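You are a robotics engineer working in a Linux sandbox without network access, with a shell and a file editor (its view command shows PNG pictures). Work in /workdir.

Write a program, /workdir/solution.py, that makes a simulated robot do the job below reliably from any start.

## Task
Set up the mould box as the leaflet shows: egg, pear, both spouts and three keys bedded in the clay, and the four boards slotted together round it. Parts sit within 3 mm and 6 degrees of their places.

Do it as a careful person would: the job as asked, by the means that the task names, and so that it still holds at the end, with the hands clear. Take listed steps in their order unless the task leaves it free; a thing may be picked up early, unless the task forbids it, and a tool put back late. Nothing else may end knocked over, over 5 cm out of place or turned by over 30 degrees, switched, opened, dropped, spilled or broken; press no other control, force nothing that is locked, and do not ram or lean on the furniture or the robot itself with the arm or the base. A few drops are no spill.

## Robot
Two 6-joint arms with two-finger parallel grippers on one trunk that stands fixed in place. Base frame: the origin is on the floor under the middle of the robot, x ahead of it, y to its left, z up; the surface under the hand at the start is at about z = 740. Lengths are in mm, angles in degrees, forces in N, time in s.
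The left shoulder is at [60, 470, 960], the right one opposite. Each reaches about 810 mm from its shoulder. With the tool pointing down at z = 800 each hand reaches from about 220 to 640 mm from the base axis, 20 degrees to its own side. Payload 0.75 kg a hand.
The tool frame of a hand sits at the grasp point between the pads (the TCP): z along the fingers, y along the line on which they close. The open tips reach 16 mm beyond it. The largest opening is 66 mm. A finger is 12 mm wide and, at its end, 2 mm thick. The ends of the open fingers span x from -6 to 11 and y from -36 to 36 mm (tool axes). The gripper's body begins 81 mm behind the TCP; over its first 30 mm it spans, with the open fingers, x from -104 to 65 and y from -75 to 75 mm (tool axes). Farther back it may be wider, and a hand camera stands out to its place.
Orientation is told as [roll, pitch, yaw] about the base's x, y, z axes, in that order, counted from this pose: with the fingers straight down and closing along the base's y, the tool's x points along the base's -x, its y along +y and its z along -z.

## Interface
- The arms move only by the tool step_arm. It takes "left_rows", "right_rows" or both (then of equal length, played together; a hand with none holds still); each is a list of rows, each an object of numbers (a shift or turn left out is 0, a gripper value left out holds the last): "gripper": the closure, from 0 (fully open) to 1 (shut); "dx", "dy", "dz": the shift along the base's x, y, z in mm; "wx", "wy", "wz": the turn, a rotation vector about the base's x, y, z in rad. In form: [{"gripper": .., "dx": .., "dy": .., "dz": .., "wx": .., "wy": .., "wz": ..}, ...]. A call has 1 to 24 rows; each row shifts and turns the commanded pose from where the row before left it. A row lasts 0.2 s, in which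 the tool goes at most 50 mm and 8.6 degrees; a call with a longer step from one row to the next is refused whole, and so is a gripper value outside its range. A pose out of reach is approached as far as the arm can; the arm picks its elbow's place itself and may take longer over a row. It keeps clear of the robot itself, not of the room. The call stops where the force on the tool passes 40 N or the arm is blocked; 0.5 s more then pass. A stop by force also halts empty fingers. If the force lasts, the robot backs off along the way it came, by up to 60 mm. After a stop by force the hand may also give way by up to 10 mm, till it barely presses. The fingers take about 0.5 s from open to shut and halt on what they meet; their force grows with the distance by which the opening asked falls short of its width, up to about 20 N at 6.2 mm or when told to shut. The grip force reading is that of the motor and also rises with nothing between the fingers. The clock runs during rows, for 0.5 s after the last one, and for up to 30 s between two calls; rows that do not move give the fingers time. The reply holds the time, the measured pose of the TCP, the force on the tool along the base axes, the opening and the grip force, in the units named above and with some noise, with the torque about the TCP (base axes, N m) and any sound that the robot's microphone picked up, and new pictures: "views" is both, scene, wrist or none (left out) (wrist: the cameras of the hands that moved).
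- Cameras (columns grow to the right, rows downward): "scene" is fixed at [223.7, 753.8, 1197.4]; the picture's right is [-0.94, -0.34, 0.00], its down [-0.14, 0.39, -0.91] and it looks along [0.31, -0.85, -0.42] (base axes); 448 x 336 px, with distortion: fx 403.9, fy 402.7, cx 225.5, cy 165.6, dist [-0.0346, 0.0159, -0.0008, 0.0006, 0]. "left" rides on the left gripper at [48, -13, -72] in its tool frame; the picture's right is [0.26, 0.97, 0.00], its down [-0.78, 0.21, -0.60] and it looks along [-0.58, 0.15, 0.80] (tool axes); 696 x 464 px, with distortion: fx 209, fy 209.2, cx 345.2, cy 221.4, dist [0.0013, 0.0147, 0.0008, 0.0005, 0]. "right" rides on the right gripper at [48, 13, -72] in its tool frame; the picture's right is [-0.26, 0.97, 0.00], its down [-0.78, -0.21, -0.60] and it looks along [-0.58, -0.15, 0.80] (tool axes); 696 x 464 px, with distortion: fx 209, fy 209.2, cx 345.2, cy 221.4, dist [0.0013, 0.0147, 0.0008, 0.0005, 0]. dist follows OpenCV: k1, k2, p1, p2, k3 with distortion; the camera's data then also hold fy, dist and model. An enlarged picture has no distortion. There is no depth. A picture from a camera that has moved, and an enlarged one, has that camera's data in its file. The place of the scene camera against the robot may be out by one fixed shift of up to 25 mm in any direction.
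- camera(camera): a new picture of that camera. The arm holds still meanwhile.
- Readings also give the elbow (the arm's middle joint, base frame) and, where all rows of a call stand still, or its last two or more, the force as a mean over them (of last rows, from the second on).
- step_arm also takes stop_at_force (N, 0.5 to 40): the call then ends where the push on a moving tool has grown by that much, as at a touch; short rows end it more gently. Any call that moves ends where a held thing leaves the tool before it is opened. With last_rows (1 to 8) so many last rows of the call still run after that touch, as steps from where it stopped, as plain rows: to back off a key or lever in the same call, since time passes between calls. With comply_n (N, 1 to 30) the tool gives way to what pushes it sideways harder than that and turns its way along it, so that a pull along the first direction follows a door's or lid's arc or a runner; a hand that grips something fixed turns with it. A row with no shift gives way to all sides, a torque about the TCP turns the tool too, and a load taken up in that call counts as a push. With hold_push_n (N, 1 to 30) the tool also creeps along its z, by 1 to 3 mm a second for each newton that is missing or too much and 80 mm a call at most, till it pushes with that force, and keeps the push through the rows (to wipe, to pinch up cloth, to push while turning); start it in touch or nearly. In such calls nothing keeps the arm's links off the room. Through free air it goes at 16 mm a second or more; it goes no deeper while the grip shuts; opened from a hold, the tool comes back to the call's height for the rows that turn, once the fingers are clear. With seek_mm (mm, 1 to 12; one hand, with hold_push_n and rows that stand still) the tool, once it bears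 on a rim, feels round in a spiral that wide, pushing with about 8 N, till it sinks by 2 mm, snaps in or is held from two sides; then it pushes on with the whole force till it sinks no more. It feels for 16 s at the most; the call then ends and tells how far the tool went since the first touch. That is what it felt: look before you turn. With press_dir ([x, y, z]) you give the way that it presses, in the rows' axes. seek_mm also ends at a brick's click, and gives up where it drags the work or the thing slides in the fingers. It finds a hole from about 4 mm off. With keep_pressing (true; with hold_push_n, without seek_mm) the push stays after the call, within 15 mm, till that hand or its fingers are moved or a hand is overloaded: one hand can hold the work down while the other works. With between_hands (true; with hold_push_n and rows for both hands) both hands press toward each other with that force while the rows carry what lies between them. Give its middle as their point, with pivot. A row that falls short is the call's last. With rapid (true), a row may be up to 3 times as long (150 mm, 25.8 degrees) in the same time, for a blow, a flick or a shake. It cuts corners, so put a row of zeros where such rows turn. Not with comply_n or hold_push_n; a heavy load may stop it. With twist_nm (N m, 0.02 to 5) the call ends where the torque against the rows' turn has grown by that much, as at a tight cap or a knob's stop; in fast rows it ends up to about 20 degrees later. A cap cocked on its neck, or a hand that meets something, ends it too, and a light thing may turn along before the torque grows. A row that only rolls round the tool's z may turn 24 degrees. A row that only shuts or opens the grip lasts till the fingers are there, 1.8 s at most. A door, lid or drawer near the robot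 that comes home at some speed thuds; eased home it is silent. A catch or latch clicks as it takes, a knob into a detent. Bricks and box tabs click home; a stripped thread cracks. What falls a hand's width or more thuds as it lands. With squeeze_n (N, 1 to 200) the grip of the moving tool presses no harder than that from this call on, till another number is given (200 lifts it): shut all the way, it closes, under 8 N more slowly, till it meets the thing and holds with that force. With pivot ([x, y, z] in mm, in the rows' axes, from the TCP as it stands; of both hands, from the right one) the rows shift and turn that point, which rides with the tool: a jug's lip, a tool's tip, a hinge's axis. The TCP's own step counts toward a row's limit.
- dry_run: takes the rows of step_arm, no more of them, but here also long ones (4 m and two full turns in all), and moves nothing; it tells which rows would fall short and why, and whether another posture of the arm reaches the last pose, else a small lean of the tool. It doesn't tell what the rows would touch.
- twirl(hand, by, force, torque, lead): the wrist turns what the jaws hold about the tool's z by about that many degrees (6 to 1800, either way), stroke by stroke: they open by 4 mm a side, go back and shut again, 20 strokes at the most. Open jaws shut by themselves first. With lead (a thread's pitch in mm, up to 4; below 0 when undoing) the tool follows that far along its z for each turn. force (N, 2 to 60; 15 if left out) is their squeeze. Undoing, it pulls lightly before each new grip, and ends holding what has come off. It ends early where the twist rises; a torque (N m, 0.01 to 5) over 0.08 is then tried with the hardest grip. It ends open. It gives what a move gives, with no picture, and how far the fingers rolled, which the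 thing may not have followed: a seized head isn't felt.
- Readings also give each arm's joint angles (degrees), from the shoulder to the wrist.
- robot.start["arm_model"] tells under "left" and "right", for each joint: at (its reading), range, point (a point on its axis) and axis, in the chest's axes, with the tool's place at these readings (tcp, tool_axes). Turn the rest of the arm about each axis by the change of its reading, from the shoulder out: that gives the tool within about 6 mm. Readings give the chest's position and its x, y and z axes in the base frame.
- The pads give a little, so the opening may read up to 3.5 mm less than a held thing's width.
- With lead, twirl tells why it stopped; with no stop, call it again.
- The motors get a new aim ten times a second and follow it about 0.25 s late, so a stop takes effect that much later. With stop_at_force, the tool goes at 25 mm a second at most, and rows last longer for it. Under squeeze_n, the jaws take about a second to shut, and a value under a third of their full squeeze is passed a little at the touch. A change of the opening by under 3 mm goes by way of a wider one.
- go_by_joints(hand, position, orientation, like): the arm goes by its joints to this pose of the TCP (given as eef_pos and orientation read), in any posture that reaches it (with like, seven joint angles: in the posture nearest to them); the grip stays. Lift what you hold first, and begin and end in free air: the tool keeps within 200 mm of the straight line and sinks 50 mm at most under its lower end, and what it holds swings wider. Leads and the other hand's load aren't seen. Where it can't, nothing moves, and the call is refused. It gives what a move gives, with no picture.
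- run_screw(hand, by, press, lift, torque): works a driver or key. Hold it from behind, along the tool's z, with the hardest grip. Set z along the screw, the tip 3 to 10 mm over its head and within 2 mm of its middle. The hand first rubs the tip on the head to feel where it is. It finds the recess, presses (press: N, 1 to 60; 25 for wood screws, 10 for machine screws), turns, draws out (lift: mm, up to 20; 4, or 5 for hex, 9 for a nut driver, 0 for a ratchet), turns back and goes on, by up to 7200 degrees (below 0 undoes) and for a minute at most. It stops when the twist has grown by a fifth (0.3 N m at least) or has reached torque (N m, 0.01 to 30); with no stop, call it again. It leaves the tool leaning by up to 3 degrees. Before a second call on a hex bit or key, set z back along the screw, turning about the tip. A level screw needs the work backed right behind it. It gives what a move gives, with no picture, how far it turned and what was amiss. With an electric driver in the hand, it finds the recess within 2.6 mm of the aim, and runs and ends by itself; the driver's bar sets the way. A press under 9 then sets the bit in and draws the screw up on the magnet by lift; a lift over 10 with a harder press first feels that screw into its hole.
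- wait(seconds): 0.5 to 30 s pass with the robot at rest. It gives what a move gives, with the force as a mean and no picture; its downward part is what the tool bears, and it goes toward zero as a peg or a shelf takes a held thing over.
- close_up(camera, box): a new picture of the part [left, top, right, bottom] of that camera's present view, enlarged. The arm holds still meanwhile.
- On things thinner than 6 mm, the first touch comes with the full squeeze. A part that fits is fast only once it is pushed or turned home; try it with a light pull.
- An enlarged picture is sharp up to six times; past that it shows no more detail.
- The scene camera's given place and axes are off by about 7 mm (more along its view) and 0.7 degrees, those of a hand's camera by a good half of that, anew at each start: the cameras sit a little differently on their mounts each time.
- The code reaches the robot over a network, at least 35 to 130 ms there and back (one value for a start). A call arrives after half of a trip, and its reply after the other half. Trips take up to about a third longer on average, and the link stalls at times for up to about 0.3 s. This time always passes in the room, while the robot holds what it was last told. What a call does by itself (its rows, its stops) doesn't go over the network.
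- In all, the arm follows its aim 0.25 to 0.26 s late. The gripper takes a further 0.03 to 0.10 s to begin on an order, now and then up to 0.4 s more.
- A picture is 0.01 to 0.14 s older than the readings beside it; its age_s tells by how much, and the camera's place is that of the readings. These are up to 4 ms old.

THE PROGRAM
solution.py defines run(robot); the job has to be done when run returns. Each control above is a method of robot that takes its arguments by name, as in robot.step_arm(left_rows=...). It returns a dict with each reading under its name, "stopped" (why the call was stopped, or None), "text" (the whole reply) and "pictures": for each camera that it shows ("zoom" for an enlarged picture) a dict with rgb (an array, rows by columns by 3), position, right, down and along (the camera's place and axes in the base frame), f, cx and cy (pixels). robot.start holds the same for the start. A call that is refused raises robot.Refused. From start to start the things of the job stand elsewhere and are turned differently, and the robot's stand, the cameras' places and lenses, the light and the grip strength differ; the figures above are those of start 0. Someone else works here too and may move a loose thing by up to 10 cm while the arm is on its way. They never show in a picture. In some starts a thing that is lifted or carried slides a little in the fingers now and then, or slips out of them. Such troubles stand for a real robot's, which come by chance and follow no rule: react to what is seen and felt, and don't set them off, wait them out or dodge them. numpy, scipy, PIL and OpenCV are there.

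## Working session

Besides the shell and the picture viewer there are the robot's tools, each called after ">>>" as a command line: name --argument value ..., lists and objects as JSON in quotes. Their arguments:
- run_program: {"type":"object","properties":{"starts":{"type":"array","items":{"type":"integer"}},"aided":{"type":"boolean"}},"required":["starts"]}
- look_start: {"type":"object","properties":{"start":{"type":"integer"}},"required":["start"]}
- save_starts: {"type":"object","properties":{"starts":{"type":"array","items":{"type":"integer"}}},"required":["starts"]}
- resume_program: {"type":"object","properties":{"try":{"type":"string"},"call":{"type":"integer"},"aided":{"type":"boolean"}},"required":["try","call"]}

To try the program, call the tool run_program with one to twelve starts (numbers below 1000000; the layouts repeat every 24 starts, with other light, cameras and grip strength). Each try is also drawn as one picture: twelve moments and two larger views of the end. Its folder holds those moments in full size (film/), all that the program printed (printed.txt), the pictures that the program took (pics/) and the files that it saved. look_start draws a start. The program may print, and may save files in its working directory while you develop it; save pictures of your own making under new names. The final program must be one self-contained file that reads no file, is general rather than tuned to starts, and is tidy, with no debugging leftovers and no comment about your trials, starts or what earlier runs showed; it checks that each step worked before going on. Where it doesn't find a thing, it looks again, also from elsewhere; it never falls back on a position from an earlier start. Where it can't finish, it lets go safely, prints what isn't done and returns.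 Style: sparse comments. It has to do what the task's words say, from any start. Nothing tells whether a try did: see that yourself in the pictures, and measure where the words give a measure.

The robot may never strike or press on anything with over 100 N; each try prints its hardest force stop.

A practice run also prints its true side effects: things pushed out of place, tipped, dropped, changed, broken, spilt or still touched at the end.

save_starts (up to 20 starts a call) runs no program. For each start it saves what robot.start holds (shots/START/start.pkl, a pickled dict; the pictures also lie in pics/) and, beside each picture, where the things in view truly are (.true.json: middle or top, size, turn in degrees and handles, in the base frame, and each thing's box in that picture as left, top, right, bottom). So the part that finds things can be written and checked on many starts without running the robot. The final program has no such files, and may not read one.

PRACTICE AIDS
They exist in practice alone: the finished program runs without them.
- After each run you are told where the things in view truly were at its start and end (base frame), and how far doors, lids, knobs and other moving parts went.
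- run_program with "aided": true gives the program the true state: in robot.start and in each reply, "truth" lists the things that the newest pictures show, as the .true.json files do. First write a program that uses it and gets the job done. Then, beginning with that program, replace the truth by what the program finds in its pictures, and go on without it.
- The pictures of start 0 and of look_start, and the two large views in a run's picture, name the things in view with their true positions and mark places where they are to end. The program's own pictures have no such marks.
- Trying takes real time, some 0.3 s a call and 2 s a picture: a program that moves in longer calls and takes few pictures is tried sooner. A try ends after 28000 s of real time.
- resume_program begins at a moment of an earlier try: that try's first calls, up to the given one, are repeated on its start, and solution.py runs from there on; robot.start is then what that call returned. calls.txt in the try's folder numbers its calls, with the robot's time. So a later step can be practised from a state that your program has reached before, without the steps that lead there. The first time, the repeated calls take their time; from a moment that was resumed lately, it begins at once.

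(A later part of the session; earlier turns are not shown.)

View /workdir/v/a.png

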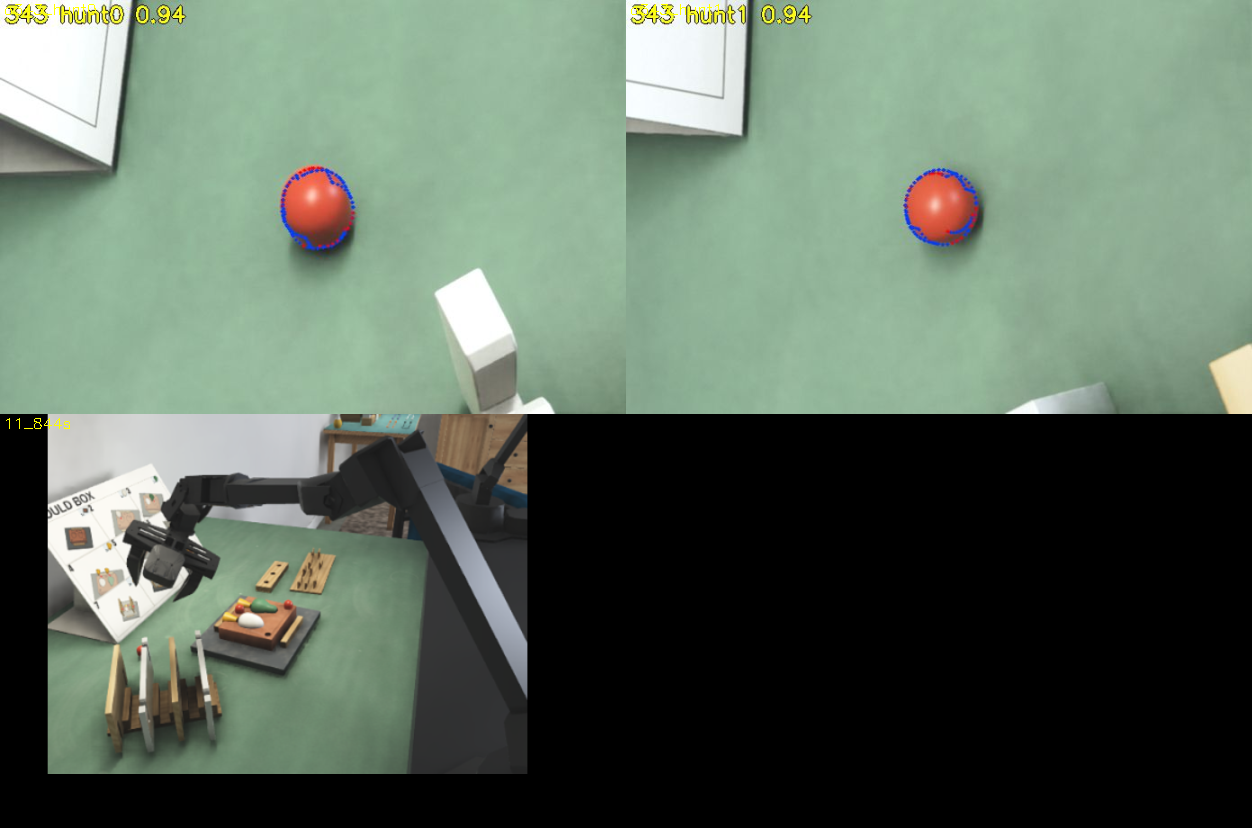

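```bash
cd /workdir; ls; wc -l dev/p*.py; cat dev/build.py
```

```text
L
dev
dev_bak1
dev_bak2
dev_bak3
dev_bak4
dev_bak5
grid.py
pics
pics.py
runs
shots
solution.py
start0
tab.py
v
   137 dev/p1_math.py
   158 dev/p2_shapes.py
    43 dev/p2a_colour.py
   164 dev/p3_fit.py
   177 dev/p4_things.py
   146 dev/p5_plan.py
   229 dev/p6_arm.py
   215 dev/p7_find.py
   429 dev/p8_world.py
   557 dev/p9_job.py
    20 dev/plot.py
    18 dev/plotlay.py
  2293 total
import sys,os,base64,pickle,zlib
PARTS='p1_math p2a_colour p2_shapes p3_fit p4_things p5_plan p6_arm p7_find p8_world p9_job'.split()
s=''.join(open(f'/workdir/dev/{p}.py').read() for p in PARTS)
args=[a for a in sys.argv[1:] if ':' not in a]; res=[a for a in sys.argv[1:] if ':' in a]
if args:
    s+=open('/workdir/dev/harness.py').read()
    if res:
        d,k=res[0].split(':'); d='/workdir/runs/'+d; n=int(d.split('start')[1].split('_')[0])
        if os.path.exists(d+'/lenses.pkl'): L=open(d+'/lenses.pkl','rb').read()
        else:
            P=pickle.load(open(f'/workdir/shots/{n}/start.pkl','rb'))['pictures']
            L=pickle.dumps({c:{**p,'rgb':0*p['rgb']} for c,p in P.items()})
        enc=lambda b: repr(base64.b64encode(zlib.compress(b)))
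        s+=f"STATE = {enc(open(f'{d}/state_{k}.pkl','rb').read())}\nLENSES = {enc(L)}\n"
        print([l.split()[0] for l in open(d+'/log.txt') if l.split()[2:]==['checkpoint',k]])
    s+=''.join(open(f'/workdir/dev/{p}.py').read() for p in args)
else:
    s=''.join(l for l in s.splitlines(True) if 'self.detail' not in l)
compile(s,'solution.py','exec'); open('/workdir/solution.py','w').write(s); print(len(s.splitlines()),'lines')
```

```bash
cd /workdir; cat dev/p9_job.py | head -520
```

```text
# --------------------------------------------------------------------- the job

REGRASP = 5.0
BEDDED = sum(STOCK[kind] for kind in PARTS)
# The way down into a place, as (outward, up) from it and the lower edge's outward swing.
# A long board feels its way along the clay; a short one swings past the clay's edge.
DESCENT = {"key": [(0, 14, 0), (0, -1, 0)],
           "long": [(3.5, 50, 0), (3.5, 22, 0), (-2.8, 20.5, 0), (-2.2, 11, 0), (-0.3, 6, 0), (0, 0, 0)],
           "short": [(0.3, 88, 0), (0.3, 44, 0), (0.5, 35, 0), (0.8, 32, 3), (0.8, 22, 3), (0.5, 14, 0), (0.3, -1, 0)]}
# How far the mould or the rack may be drawn nearer and how much askew, and what speaks against it.
DRAWS = [(0, 0, 0)] + [(distance, turn * DEG, cost + 2 * bool(turn)) for distance, cost in ((38, 4), (80, 9), (120, 12)) for turn in (0, -20, 20)]


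class Job(World):

    # Planning

    def spots(self, kind):
        """Poses on free table in which a thing can be left for a new grip."""
        room = cv2.distanceTransform(np.uint8(self.free & ~covered(self.bodies(), 6)), cv2.DIST_L2, 5) * CELL
        if kind in BOARDS:
            rests = ([(flat(0, 0, yaw * DEG, HIGH / 2), 22) for yaw in range(0, 180, 30)]
                     + [(frame(THICK / 2 * Z, rot(Z * yaw * DEG) @ LYING), 56) for yaw in range(0, 360, 90)])
        else:
            rests = [(resting(height * Z, toward * DEG, rise), PARTS[kind].size + 22)
                     for height, rise in RESTS[kind] if height < 20 for toward in range(0, 1 if abs(rise) > 1 else 360, 30)]
        poses = []
        for rest, needed in rests:
            steps = np.outer(np.linspace(-90, 90, 7) * (kind in BOARDS), rest[:2, 0] / CELL).round().astype(int)
            cramped = np.min([np.roll(room, step, (0, 1)) for step in steps], 0) < needed
            for wanted in ((330, 0), (400, -220), (400, 220)):
                cost = norm(GRID - wanted) + 1e4 * cramped
                if cost.min() < 200:
                    poses.append(shifted(rest, np.r_[GRID[np.unravel_index(cost.argmin(), cost.shape)], TABLE]))
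        return poses

    def stations(self, index, aside):
        """Where a thing may go next, its place first: the poses, each grasp's cost there, and the cost from there on."""
        kind, place = PLACES[index]
        bodies = self.bodies(self.occupant(index))
        poses = [self.mould.pose @ place] + (self.spots(kind) if aside else [])
        table = np.array([np.concatenate([rate_grasps(arm.hand, kind, pose, bodies, True)[0] for arm in self.arms]) for pose in poses])
        table[0] += 99 * np.tile(by_tab(kind, grasps(kind)[0]), 2)
        legs = (table[:, None] + table).min(-1) + REGRASP
        onward = np.r_[0, legs[1:, 0]]
        onward[1:] = (legs + onward)[1:].min(1)
        return poses, table, onward

    def plan(self, index):
        """The hand, the thing and the tool's frame to take it with, and the stations for its way."""
        kind = PLACES[index][0]
        things = [self.occupant(index)] if self.occupant(index) else [t for t in self.things if t.kind == kind and t.place is None]
        if self.lacking(kind):
            raise Trouble(f"a {kind} was not found")
        picks = [[rate_grasps(arm.hand, kind, thing.pose, self.bodies(thing), False) for arm in self.arms] for thing in things]
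        costs, frames = (np.array([np.concatenate([rated[k] for rated in pick]) for pick in picks]) for k in (0, 1))
        for T in self.tried:
            alike = (frames[..., :3, :3] * T[:3, :3]).sum((-1, -2)) - 3
            costs += 4 * np.exp(4 * alike) * (norm(frames[..., :3, 3] - T[:3, 3]) < 30)
        for aside in (False, True):
            stations = _, table, onward = self.stations(index, aside)
            total = costs + np.minimum((table + onward[:, None]).min(0), 90)
            if total.min() < REGRASP + 4:
                break
        if not np.isfinite(table[0].min()):
            raise Trouble(f"no hand can reach the {kind}'s place")
        if not np.isfinite(total.min()):
            if things[0].slot is None and things[0].place is None:
                self.dislodge(things[0])
            for thing in things:
                self.forget(thing)
            raise Trouble(f"no hand can take the {kind}")
        which, grasp = np.unravel_index(total.argmin(), total.shape)
        self.detail = total.min()
        return self.arms[2 * grasp // total.shape[1]], things[which], frames[which, grasp], stations

    def delivery(self, arm, poses, onward):
        """For the grip as it is: the best station's cost and number, the thing's turn there and how much higher to let go."""
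        kind = arm.held.kind
        frames = np.reshape(poses, (-1, 1, 4, 4)) @ turns(kind, 4) @ arm.grasp
        cost, raised = rate(arm.hand, kind, frames, self.bodies(), True)
        cost = cost + onward[:, None] + 0.15 * abs(inverse(arm.hand, frames)[0] - arm.goal).max(-1)
        if not np.isfinite(cost).any():
            raise Trouble(f"the {kind} can't be put down as it is held")
        station, turn = np.unravel_index(cost.argmin(), cost.shape)
        return station, turns(kind, 4)[turn], raised[station, turn]

    # Handling

    def holds(self, arm):
        width = PINCH[arm.held.kind][1]
        return 0.55 * width - 1 < arm.gap < 1.3 * width + 6

    def check_grip(self, arm):
        if not self.holds(arm):
            raise Trouble(f"the {arm.held.kind} is not in the hand")

    def reach(self, arm, T):
        arm.move(backed(T, 42))
        arm.arrive(backed(T, 30), T[:3, 2], 1.6)
        arm.move(T, step=5)

    def close_in(self, arm, thing, T):
        """Bring the open fingers round a thing, after a new look at it."""
        kind, grasp = thing.kind, inv(thing.pose) @ T
        self.go(arm, backed(T, 60), TAB + 5 if by_tab(kind, grasp) else PINCH[kind][1] + (24 if kind in BOARDS else 14))
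        self.refit(arm, thing)
        if stride(thing.pose @ grasp, T, 15, 12 * DEG) > 1:
            raise Trouble(f"the {kind} has moved")
        self.reach(arm, thing.pose @ grasp)
        return thing.pose @ grasp

    def look_at_held(self, arm):
        return arm.look() if arm.held.kind in BOARDS else arm.look_at(apply(arm.pose, 10 * Z), arm.held.shape.size + 10)

    def pick(self, arm, thing, T):
        self.tried.append(T)
        T = self.close_in(arm, thing, T)
        grasp = inv(thing.pose) @ arm.pose @ frame((inv(arm.pose) @ T)[1, 3] * Y)
        arm.grip(0, 4)
        arm.held, arm.grasp, arm.taken = thing, grasp, grasp
        thing.place, thing.seated, thing.proven, thing.doubted, thing.pressed = None, None, False, False, False
        self.check_grip(arm)
        arm.move(lifted(arm.pose, 30 if thing.kind in PARTS or thing.slot is not None else 45), step=4)
        self.check_grip(arm)
        self.filled, thing.slot = [slot for slot in self.filled if slot != thing.slot], None
        self.fit_held(arm, [self.look_at_held(arm)])
        arm.taken = arm.grasp

    def withdraw(self, arm, wider):
        if wider:
            arm.grip(arm.gap + wider, 2)
        arm.follow(arm.straight(backed(arm.pose, 12), step=3) + [arm.joints(backed(arm.pose, back)) for back in (18, 26, 34)], hold=0)
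        arm.move(backed(arm.target, 24), step=12, gap=OPEN)

    def release(self, arm, place=None):
        thing = arm.held
        thing.pose, thing.place, arm.held = arm.pose @ inv(arm.grasp), place, None
        self.withdraw(arm, 4.5 if by_tab(thing.kind, arm.grasp) else 16 if thing.kind in BOARDS else 8)

    def lower(self, arm, stages, slack=4.8, along=0 * X):
        """Go down in short steps, keeping the place true `along`; false if the thing meets something before the end."""
        start, back = arm.target, 0 * X
        for stage in stages:
            count = int(stride(start, stage, 10, 1)) + 1
            for T in (blend(start, stage, (i + 1) / count) for i in range(count)):
                arm.move(shifted(T, back), step=2.5)
                lag = (arm.pose - T)[:3, 3]
                if lag[2] > 6.5:
                    return arm.pose[2, 3] - stages[-1][2, 3] < slack
                if T[2, 3] - stages[-1][2, 3] > 44 and lag[2] < 2.5:
                    arm.learn()
                else:
                    back = back - 0.5 * (lag @ along) * along
            start = stage
        return lag[2] < slack

    def set_aside(self, arm, pose, raised):
        thing, standing = arm.held, abs(pose[2, 2]) > 0.9
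        self.go(arm, lifted(pose @ arm.grasp, 25))
        self.check_grip(arm)
        with contextlib.suppress(Trouble):
            self.fit_held(arm, [self.look_at_held(arm)])
        T = lifted(pose @ arm.grasp, -2 if standing else raised)
        arm.arrive(lifted(T, 16), -Z, 1.6)
        self.lower(arm, [T])
        self.release(arm)
        thing.pose = frame([*thing.pose[:2, 3], pose[2, 3]], pose[:3, :3])

    def lay_down(self, arm):
        """Put a thing on free table as it comes, as low as the hand can."""
        thing, spots = arm.held, [pose[:3, 3] for pose in self.spots(arm.held.kind)]
        hand, load = np.r_[HOUSING_POINTS, finger_points(round(arm.gap) + 8)], apply(inv(arm.grasp), thing.shape.tips)
        frames = np.array([frame(at - R @ inv(arm.grasp)[:3, 3], R) for at in spots[::3] for R in attitudes()]).reshape(-1, 4, 4)
        frames = lifted(frames, -clearance(frames, np.r_[hand, with_margin(load, 0)], []))
        poses = frames @ inv(arm.grasp)
        cost = (poses[:, 2, 3] / 2 + 20 * abs(poses[:, 2, 2]) * (thing.kind in PARTS) + strain(arm.hand, frames) + strain(arm.hand, lifted(frames, 40))
                + 99 * (clearance(frames, np.r_[hand, with_margin(load, 0)], self.bodies(), 0) < 10))
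        if not np.isfinite(cost).any():
            raise Trouble(f"there is no room to put the {thing.kind} down")
        T = frames[cost.argmin()]
        self.go(arm, lifted(T, 30))
        self.lower(arm, [T])
        self.release(arm)
        self.forget(thing)

    def aim_for(self, index, mould):
        """A place's pose; for a short board, that of the slots as they stand."""
        kind, place = PLACES[index]
        poses = [inv(self.mould.pose) @ t.pose for t in self.riders(self.mould) if t.kind == "long"]
        if kind == "short" and len(poses) == 2:
            side = np.sign(place[0, 3])
            ends = [apply(pose, (side * np.sign(pose[0, 0]) * SHORT_AT, 0, 20)) for pose in poses]
            ends = [np.r_[side * max(side * x, SHORT_AT - 0.8), y, place[2, 3]] for x, y, _ in ends]
            place = frame(np.mean(ends, 0), rot(Z * wrap(heading(ends[1] - ends[0]) - np.pi / 2, np.pi)) @ ACROSS)
        return mould @ place

    def insert(self, arm, index, turn, raised):
        kind, place = PLACES[index]
        way = DESCENT.get(kind, [(0, raised + 10, 0), (0, -1, 0)])

        def tools(mould):
            goal, outward = self.aim_for(index, mould) @ turn, mould[:3, :3] @ unit(place[:3, 3] * [1, 1, 0])
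            return [frame(goal[:3, 3] + out * outward + (max(up, raised - 1) if raised else up) * Z,
                          rot(np.cross(outward, Z) * swing * DEG) @ goal[:3, :3]) @ arm.grasp for out, up, swing in way]

        self.go(arm, lifted(tools(self.mould.pose)[0], 0 if kind == "short" else 8))
        failures, settled = 0, 0
        for _ in range(20):
            self.check_grip(arm)
            if failures or kind in BOARDS:
                self.watch(arm)
            view = arm.look()
            mould = self.sight_mould(view)
            self.fit_held(arm, [view if kind in BOARDS else self.look_at_held(arm)] + self.from_aside(arm, mould))
            hover, *stages = tools(shifted(mould, 1.3 * (failures > 1) * rot(2.4 * failures * Z)[0]))
            miss = (arm.pose @ inv(arm.grasp))[:3, 3] - (hover @ inv(arm.grasp))[:3, 3]
            self.detail = miss, stride(arm.pose, hover, np.inf, DEG)
            if miss[0] < -15 and not self.riders(self.mould):
                raise Trouble("the mould has moved away")
            if norm(miss[:2]) > 15:
                self.go(arm, lifted(hover, 8))
                continue
            if settled < 1 or settled < 4 and (norm(miss[:2]) > 1.4 or stride(arm.pose, hover, np.inf, (2 if kind in BOARDS else 3) * DEG) > 1):
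                settled += 1
                arm.arrive(hover, -Z, 0.8, 6)
                if kind not in ("egg", "pear"):
                    continue
            if self.lower(arm, stages, 10 if kind in BOARDS else 7.8 if kind == "key" else 5.5, mould[:3, 0] * (kind == "long")):
                return self.release(arm, index)
            arm.move(hover, step=4)
            failures, settled = failures + 1, 0
            if failures == 7:
                break
        raise Trouble(f"the {kind} doesn't go into its place")

    # Sliding things

    def shove(self, point, way, distance, top, moving):
        """Push with the shut fingertips, which meet the thing at the point and no more than `top` above it."""
        frames = np.tile(np.eye(4), (len(attitudes()), 1, 1))
        tips = (finger_points(0)[:, :3] - [PAD_X, 0, TIP]) @ attitudes().transpose(0, 2, 1)
        rise = -tips[..., 2].min(1)
        tips[..., 2] += rise[:, None]
        lead = np.where(tips[..., 2] < top, tips @ way, -np.inf).max(1)
        frames[:, :3, :3] = attitudes()
        frames[:, :3, 3] = point - attitudes() @ [PAD_X, 0, TIP] + np.outer(rise, Z) - np.outer(lead, way)
        starts, ends = frame(-10 * way) @ frames, frame(distance * way) @ frames
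        points = np.r_[HOUSING_POINTS, finger_points(0)]
        staying = [body for body in self.bodies() if not any(body[1] is thing.pose for thing in moving)]
        room = np.minimum(clearance(starts, points, self.bodies()), clearance(ends, points, staying))
        cost = beyond(lead, 0, 6) + beyond(np.arccos(-attitudes()[:, 2, 2]), 0, 35 * DEG) + np.where(room > -0.5, beyond(-room, -1, 1), np.inf)
        costs = np.array([cost + np.max([strain(arm.hand, T) for T in (lifted(starts, 50), starts, ends)], 0)
                          + 0.4 * abs(inverse(arm.hand, starts)[0] - arm.goal).max(1) for arm in self.arms])
        if not np.isfinite(costs.min()):
            raise Trouble("no hand can push there")
        which, best = np.unravel_index(costs.argmin(), costs.shape)
        arm = self.arms[which]
        self.go(arm, lifted(starts[best], 50), 0)
        arm.move(lifted(starts[best], 30))
        arm.arrive(lifted(starts[best], 20), -Z, 1.6)
        if not self.lower(arm, [starts[best]]):
            raise Trouble("the fingers met something on their way down")
        arm.slide(ends[best])
        arm.move(shifted(arm.pose, 3 * Z - 8 * way), step=3, hold=0)
        arm.move(lifted(arm.target, 55), step=12)
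        arm.grip(OPEN)
        return arm

    def press(self, thing):
        """Bed a part that sits high or tilted by a push on its higher end."""
        thing.pressed, thing.seated, axis = True, None, thing.pose[:3, 2]
        along = 0.65 * thing.shape.size * np.sign(axis[2])
        top = thing.shape.size * axis if thing.kind == "key" else along * axis + thing.shape.radius(along) * Z
        return self.shove(thing.pose[:3, 3] + top, -Z, 5, 11, [thing])

    def dislodge(self, thing):
        """Push a fallen thing the way that gives it most room."""
        middle, points = thing.pose[:3, 3], apply(thing.pose, thing.shape.tips)

        def merit(way):
            room = clearance(frame(2 * Z) @ np.array([frame(t * way) for t in range(0, 41, 8)]), with_margin(points, 0), self.bodies(thing), 0)
            return min(room[-1], 25) + 5 * min(room.min() - room[0], 0) - 0.15 * abs(middle[0] + 40 * way[0] - 400)

        for way in sorted((rot(Z * turn * DEG)[0] for turn in range(0, 360, 20)), key=merit)[:-9:-1]:
            with contextlib.suppress(Trouble):
                return self.shove(middle + ((points - middle) @ way).min() * way - 2 * Z, way, 40, 11, [thing])

    def drag(self, arm, base, shift, dip=0):
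        """Draw the base along by what is between the fingers."""
        start = arm.pose
        arm.slide(shifted(start, shift), dip)
        moved = (arm.pose - start)[:3, 3] * [1, 1, 0]
        arm.trim = np.zeros(6)
        arm.move(arm.pose)
        self.relocate(base, shifted(base.pose, moved))

    def best_draw(self, base, way, burden):
        """The shift of the mould or the rack that eases the work most and meets least on its way."""
        moving = [base, *self.riders(base)]
        points = with_margin(np.concatenate([apply(t.pose, t.shape.edges[::4, :3]) for t in moving]), 0)
        staying = [body for body in self.bodies() if not any(body[1] is t.pose for t in moving)]
        best = np.inf, None
        for distance, turn, cost in DRAWS:
            shift = distance * rot(Z * turn) @ way
            for shape, pose in staying:
                room = clearance(np.array([frame(t * shift) for t in np.linspace(0, 1, 7)]), points, [(shape, pose)], 0)
                cost += (room.min() < min(room[0] - 2, 8)) * (4 if isinstance(shape, Turned) else 30)
            if cost < best[0]:
                best = min(best, (cost + burden(shift), shift), key=lambda option: option[0])
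            self.detail = log("draw", base.kind, distance, turn / DEG, cost, best[0])
        return best[1]

    def draw_mould(self):
        """Draw the mould nearer if its far side is hard to reach; true if it isn't."""
        def burden(shift):
            pose, taker, total = shifted(self.mould.pose, shift), self.arms[int(self.rack.pose[1, 3] < 0)], 0
            bodies = [(MOULD, pose), PLATFORM]
            for kind, place in PLACES[BEDDED:]:
                total += min(40, *(rate_grasps(arm.hand, kind, pose @ place, bodies, True)[0].min() + REGRASP * (arm is not taker)
                                   for arm in self.arms))
                bodies.append((BOARDS[kind], pose @ place))
            return total

        side = min((X, -X, Y, -Y), key=lambda side: self.mould.pose[0, :3] @ side)
        shift = self.best_draw(self.mould, self.mould.pose[:3, :3] @ side, burden)
        if not shift.any():
            return True
        holds, gap, cost = hooks(side)
        frames = self.mould.pose @ holds
        cost = cost + beyond(np.arccos(-frames[:, 2, 2]), 0, 35 * DEG) + 99 * (clearance(frames, HOUSING_POINTS, self.bodies()) < 0)
        costs = np.array([cost + np.max([strain(arm.hand, frame(step) @ frames) for step in (0 * Z, 60 * Z, shift)], 0) for arm in self.arms])
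        if not np.isfinite(costs.min()):
            raise Trouble("no hand can draw the mould")
        which, best = np.unravel_index(costs.argmin(), costs.shape)
        arm, goal = self.arms[which], self.mould.pose[:3, 3] + shift
        self.detail = log("hook", arm.hand, side, costs.min(), tool(frames[best]), six(holds[best]))
        self.go(arm, backed(frames[best], 60), gap)
        pose = self.sight_mould(arm.look())
        if norm(pose[:3, 3] + shift - goal) > 15:
            return False
        self.reach(arm, pose @ holds[best])
        self.drag(arm, self.mould, shift + 18 * unit(shift), 12)
        arm.move(shifted(arm.target, -3 * unit(shift)), hold=0)
        self.withdraw(arm, 0)
        self.sight_mould(arm.look())
        return norm(self.mould.pose[:3, 3] - goal) < 15

    def draw_rack(self):
        """Draw the rack nearer if a board in it is hard to reach; true if none is."""
        boards = self.riders(self.rack)

        def costs(board, shift):
            others = [(t.shape, shifted(t.pose, shift)) for t in boards if t is not board] + [PLATFORM]
            rated = [rate_grasps(arm.hand, board.kind, shifted(board.pose, shift), others, False) for arm in self.arms]
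            return [np.concatenate([part[k] for part in rated]) for k in (0, 1)]

        shift = self.best_draw(self.rack, self.rack.pose[:3, 1] * -np.sign(self.rack.pose[0, 1]),
                               lambda shift: sum(min(costs(board, shift)[0].min(), 40) for board in boards))
        if not shift.any():
            return True
        board = max(boards, key=lambda board: board.pose[:3, 3] @ shift)
        cost, frames = costs(board, 0 * X)
        cost = cost + costs(board, shift)[0] + (apply(inv(board.pose), frames[:, :3, 3])[:, 0] / 12)**2
        if not np.isfinite(cost.min()):
            return True
        arm = self.arms[2 * cost.argmin() // len(cost)]
        self.close_in(arm, board, frames[cost.argmin()])
        arm.grip(0, 4)
        self.drag(arm, self.rack, shift)
        self.withdraw(arm, 7)
        self.refit(arm, board)

    def restore_rack(self):
        """Push the rack back if it was drawn far; true once it is near where it stood."""
        rack, back = self.rack, (self.rack_home - self.rack.pose)[:3, 3]
        if norm(back) < 40:
            return True
        side = -Y * np.sign(rack.pose[:3, 1] @ back)
        way = -rack.pose[:3, :3] @ side
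        self.shove(apply(rack.pose, 84.3 * side + 15 * Z), way, back @ way - 8, 12, [rack])
        self.relocate(rack, shifted(rack.pose, (back @ way - 8) * way))
        if not self.sight_rack(rack.pose):
            raise Trouble("the rack doesn't show clearly")

    # Checking

    def measure(self, arm, thing, wide, aside, mould):
        """The fit of a thing in its place, with the mould at this pose; the true place is preferred."""
        (kind, place), move = PLACES[thing.place], mould @ inv(self.mould.pose)
        guess = nearest_turn(kind, mould @ place, thing.pose)
        others = [(shape, lifted(move @ pose, -(shape is MOULD and kind in PARTS))) for shape, pose in self.bodies(thing)]
        if kind in BOARDS:
            views, sigma, rivals = [wide] + aside, [2, 1, 1.5, 0.02, 0.012, 0.01], [lifted(guess, 8)]
        else:
            views, sigma = [arm.look_at(guess[:3, 3], thing.shape.size + 18)] + aside, [2, 2, 1.5, 0.03, 0.03, 1e-3]
            rivals = [guess @ frame(out * Z) for out in ((5, 10) if kind == "spout" else (5,))]
        fit = best_fit(views, thing.shape, [guess], sigma, 6, others)
        if fit.support < 0.88:
            rival = best_fit(views, thing.shape, rivals + [move @ thing.pose], sigma, 6, others)
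            fit = rival if rival.support > fit.support + (0.15 if thing.proven else 0.05) else fit
        self.detail = views
        return fit

    def inspect(self, arm, things):
        """Judge things that have been put in their places; in doubt they are left for another look."""
        wide = arm.look()
        mould = self.sight_mould(wide)
        aside = self.from_aside(arm, mould)
        for thing in things:
            (kind, place), fit = PLACES[thing.place], self.measure(arm, thing, wide, aside, mould)
            shift, turn = offset(Thing(kind, inv(mould) @ fit.pose), place)
            plan = shift[:2] * {"long": (1, 0.5), "short": (0.6, 0.8)}.get(kind, 1)
            error = max(norm(plan) / 2.6, abs(shift[2] - 0.6) / 2.5, turn / ((5 + thing.pressed) * DEG))
            limit = 1.5 if thing.proven else 1.15 if thing.doubted else 1
            if fit.support > 0.5 and error < limit or thing.proven and fit.seen < 2 * thing.shape.size:
                thing.seated, thing.proven, thing.doubted = True, True, False
                along = np.clip(shift @ place[:3, 0], -2.5, 2.5) * (kind in BOARDS)
                thing.pose = self.mould.pose @ place @ frame(along * X)
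            elif not thing.doubted and (fit.support < 0.85 or error < 2 or thing.proven):
                thing.seated, thing.doubted = None, True
            elif fit.support > 0.6:
                thing.seated, thing.proven, thing.doubted = False, False, False
                thing.pose = self.mould.pose @ inv(mould) @ fit.pose
            else:
                self.forget(thing)
            self.detail = self.detail_hook(thing, fit, self.detail, shift, turn)
        if self.lost:
            raise Trouble(f"the {self.lost[0].kind} is not in its place")

    def survey(self, things):
        self.inspect(self.face(apply(self.mould.pose, 40 * Z), 230), things)

    # The whole

    def advance(self, index):
        """One step toward filling a place; true once it is filled."""
        if not self.riders(self.mould):
            self.attempt(self.draw_mould)
        thing, (kind, place) = self.occupant(index), PLACES[index]
        while thing and thing.seated is None:
            self.survey([thing])
        if thing and thing.seated:
            self.tried = []
            return True
        if thing and kind in PARTS:
            shift, turn = offset(thing, self.mould.pose @ place)
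            x, y, z = shift @ self.mould.pose[:3, :3]
            if kind == "spout" and abs(x) < 4 and y > 1 and z < 3 and turn < 15 * DEG:
                thing.seated = None
                point = apply(self.mould.pose, place[:3, 3] + [0, y + 13.6, 1.5])
                return self.inspect(self.shove(point, -self.mould.pose[:3, 1], y + 2.2, 11, [thing]), [thing])
            if np.hypot(x, y) < 4 and not thing.pressed:
                return self.inspect(self.press(thing), [thing])
        arm, thing, T, (poses, _, onward) = self.plan(index)
        self.pick(arm, thing, T)
        onward[0] = 99 * by_tab(kind, arm.grasp)
        station, turn, raised = self.delivery(arm, poses, onward)
        if station:
            self.set_aside(arm, poses[station] @ turn, raised)
        else:
            self.insert(arm, index, turn, raised)
            self.inspect(arm, [thing])

    def put_away(self, arm):
        """Free a hand that still has a thing."""
        thing = arm.held
        if not self.holds(arm):
            arm.held, thing.slot = None, None
            self.forget(thing)
            return
        if arm.pose[2, 3] < TABLE + (170 if thing.kind in BOARDS else 80):
            arm.follow(np.linspace(arm.goal, arm.raised(arm.goal, 50), 9)[1:])
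        poses = self.spots(thing.kind)
        try:
            station, turn, raised = self.delivery(arm, poses, np.zeros(len(poses)))
        except Trouble:
            return self.lay_down(arm)
        self.set_aside(arm, poses[station] @ turn, raised)

    def recover(self):
        for arm in self.arms:
            arm.unsure = True
            if arm.held:
                self.put_away(arm)
            if arm.pose[2, 3] < TABLE + 95:
                arm.grip(arm.gap + 6)
                arm.follow(np.linspace(arm.goal, arm.raised(arm.goal, 50), 9)[1:])

    def regroup(self):
        self.recover()
        self.take_stock()
        return True

    def persist(self, step, *arguments, tries=14):
        """Repeat a step till it tells that it is done, clearing up after each mishap."""
        trouble = None
        for _ in range(tries):
            try:
                if trouble:
                    self.regroup()
                    trouble = None
                if step(*arguments):
                    return
            except (Trouble, self.robot.Refused) as error:
                trouble = error
                print(f"Trying again: {error}")
                self.detail = troubled(error)
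        raise Trouble(trouble or "it would not come right")

    def complete(self, count):
        """Fill the first so many places, and see that all of them hold."""
        for index in range(count):
            self.persist(self.advance, index)
        self.survey(self.riders(self.mould))
        while doubted := [thing for thing in self.riders(self.mould) if thing.seated is None]:
            self.survey(doubted)
        return all(self.occupant(index) and self.occupant(index).seated for index in range(count))
```

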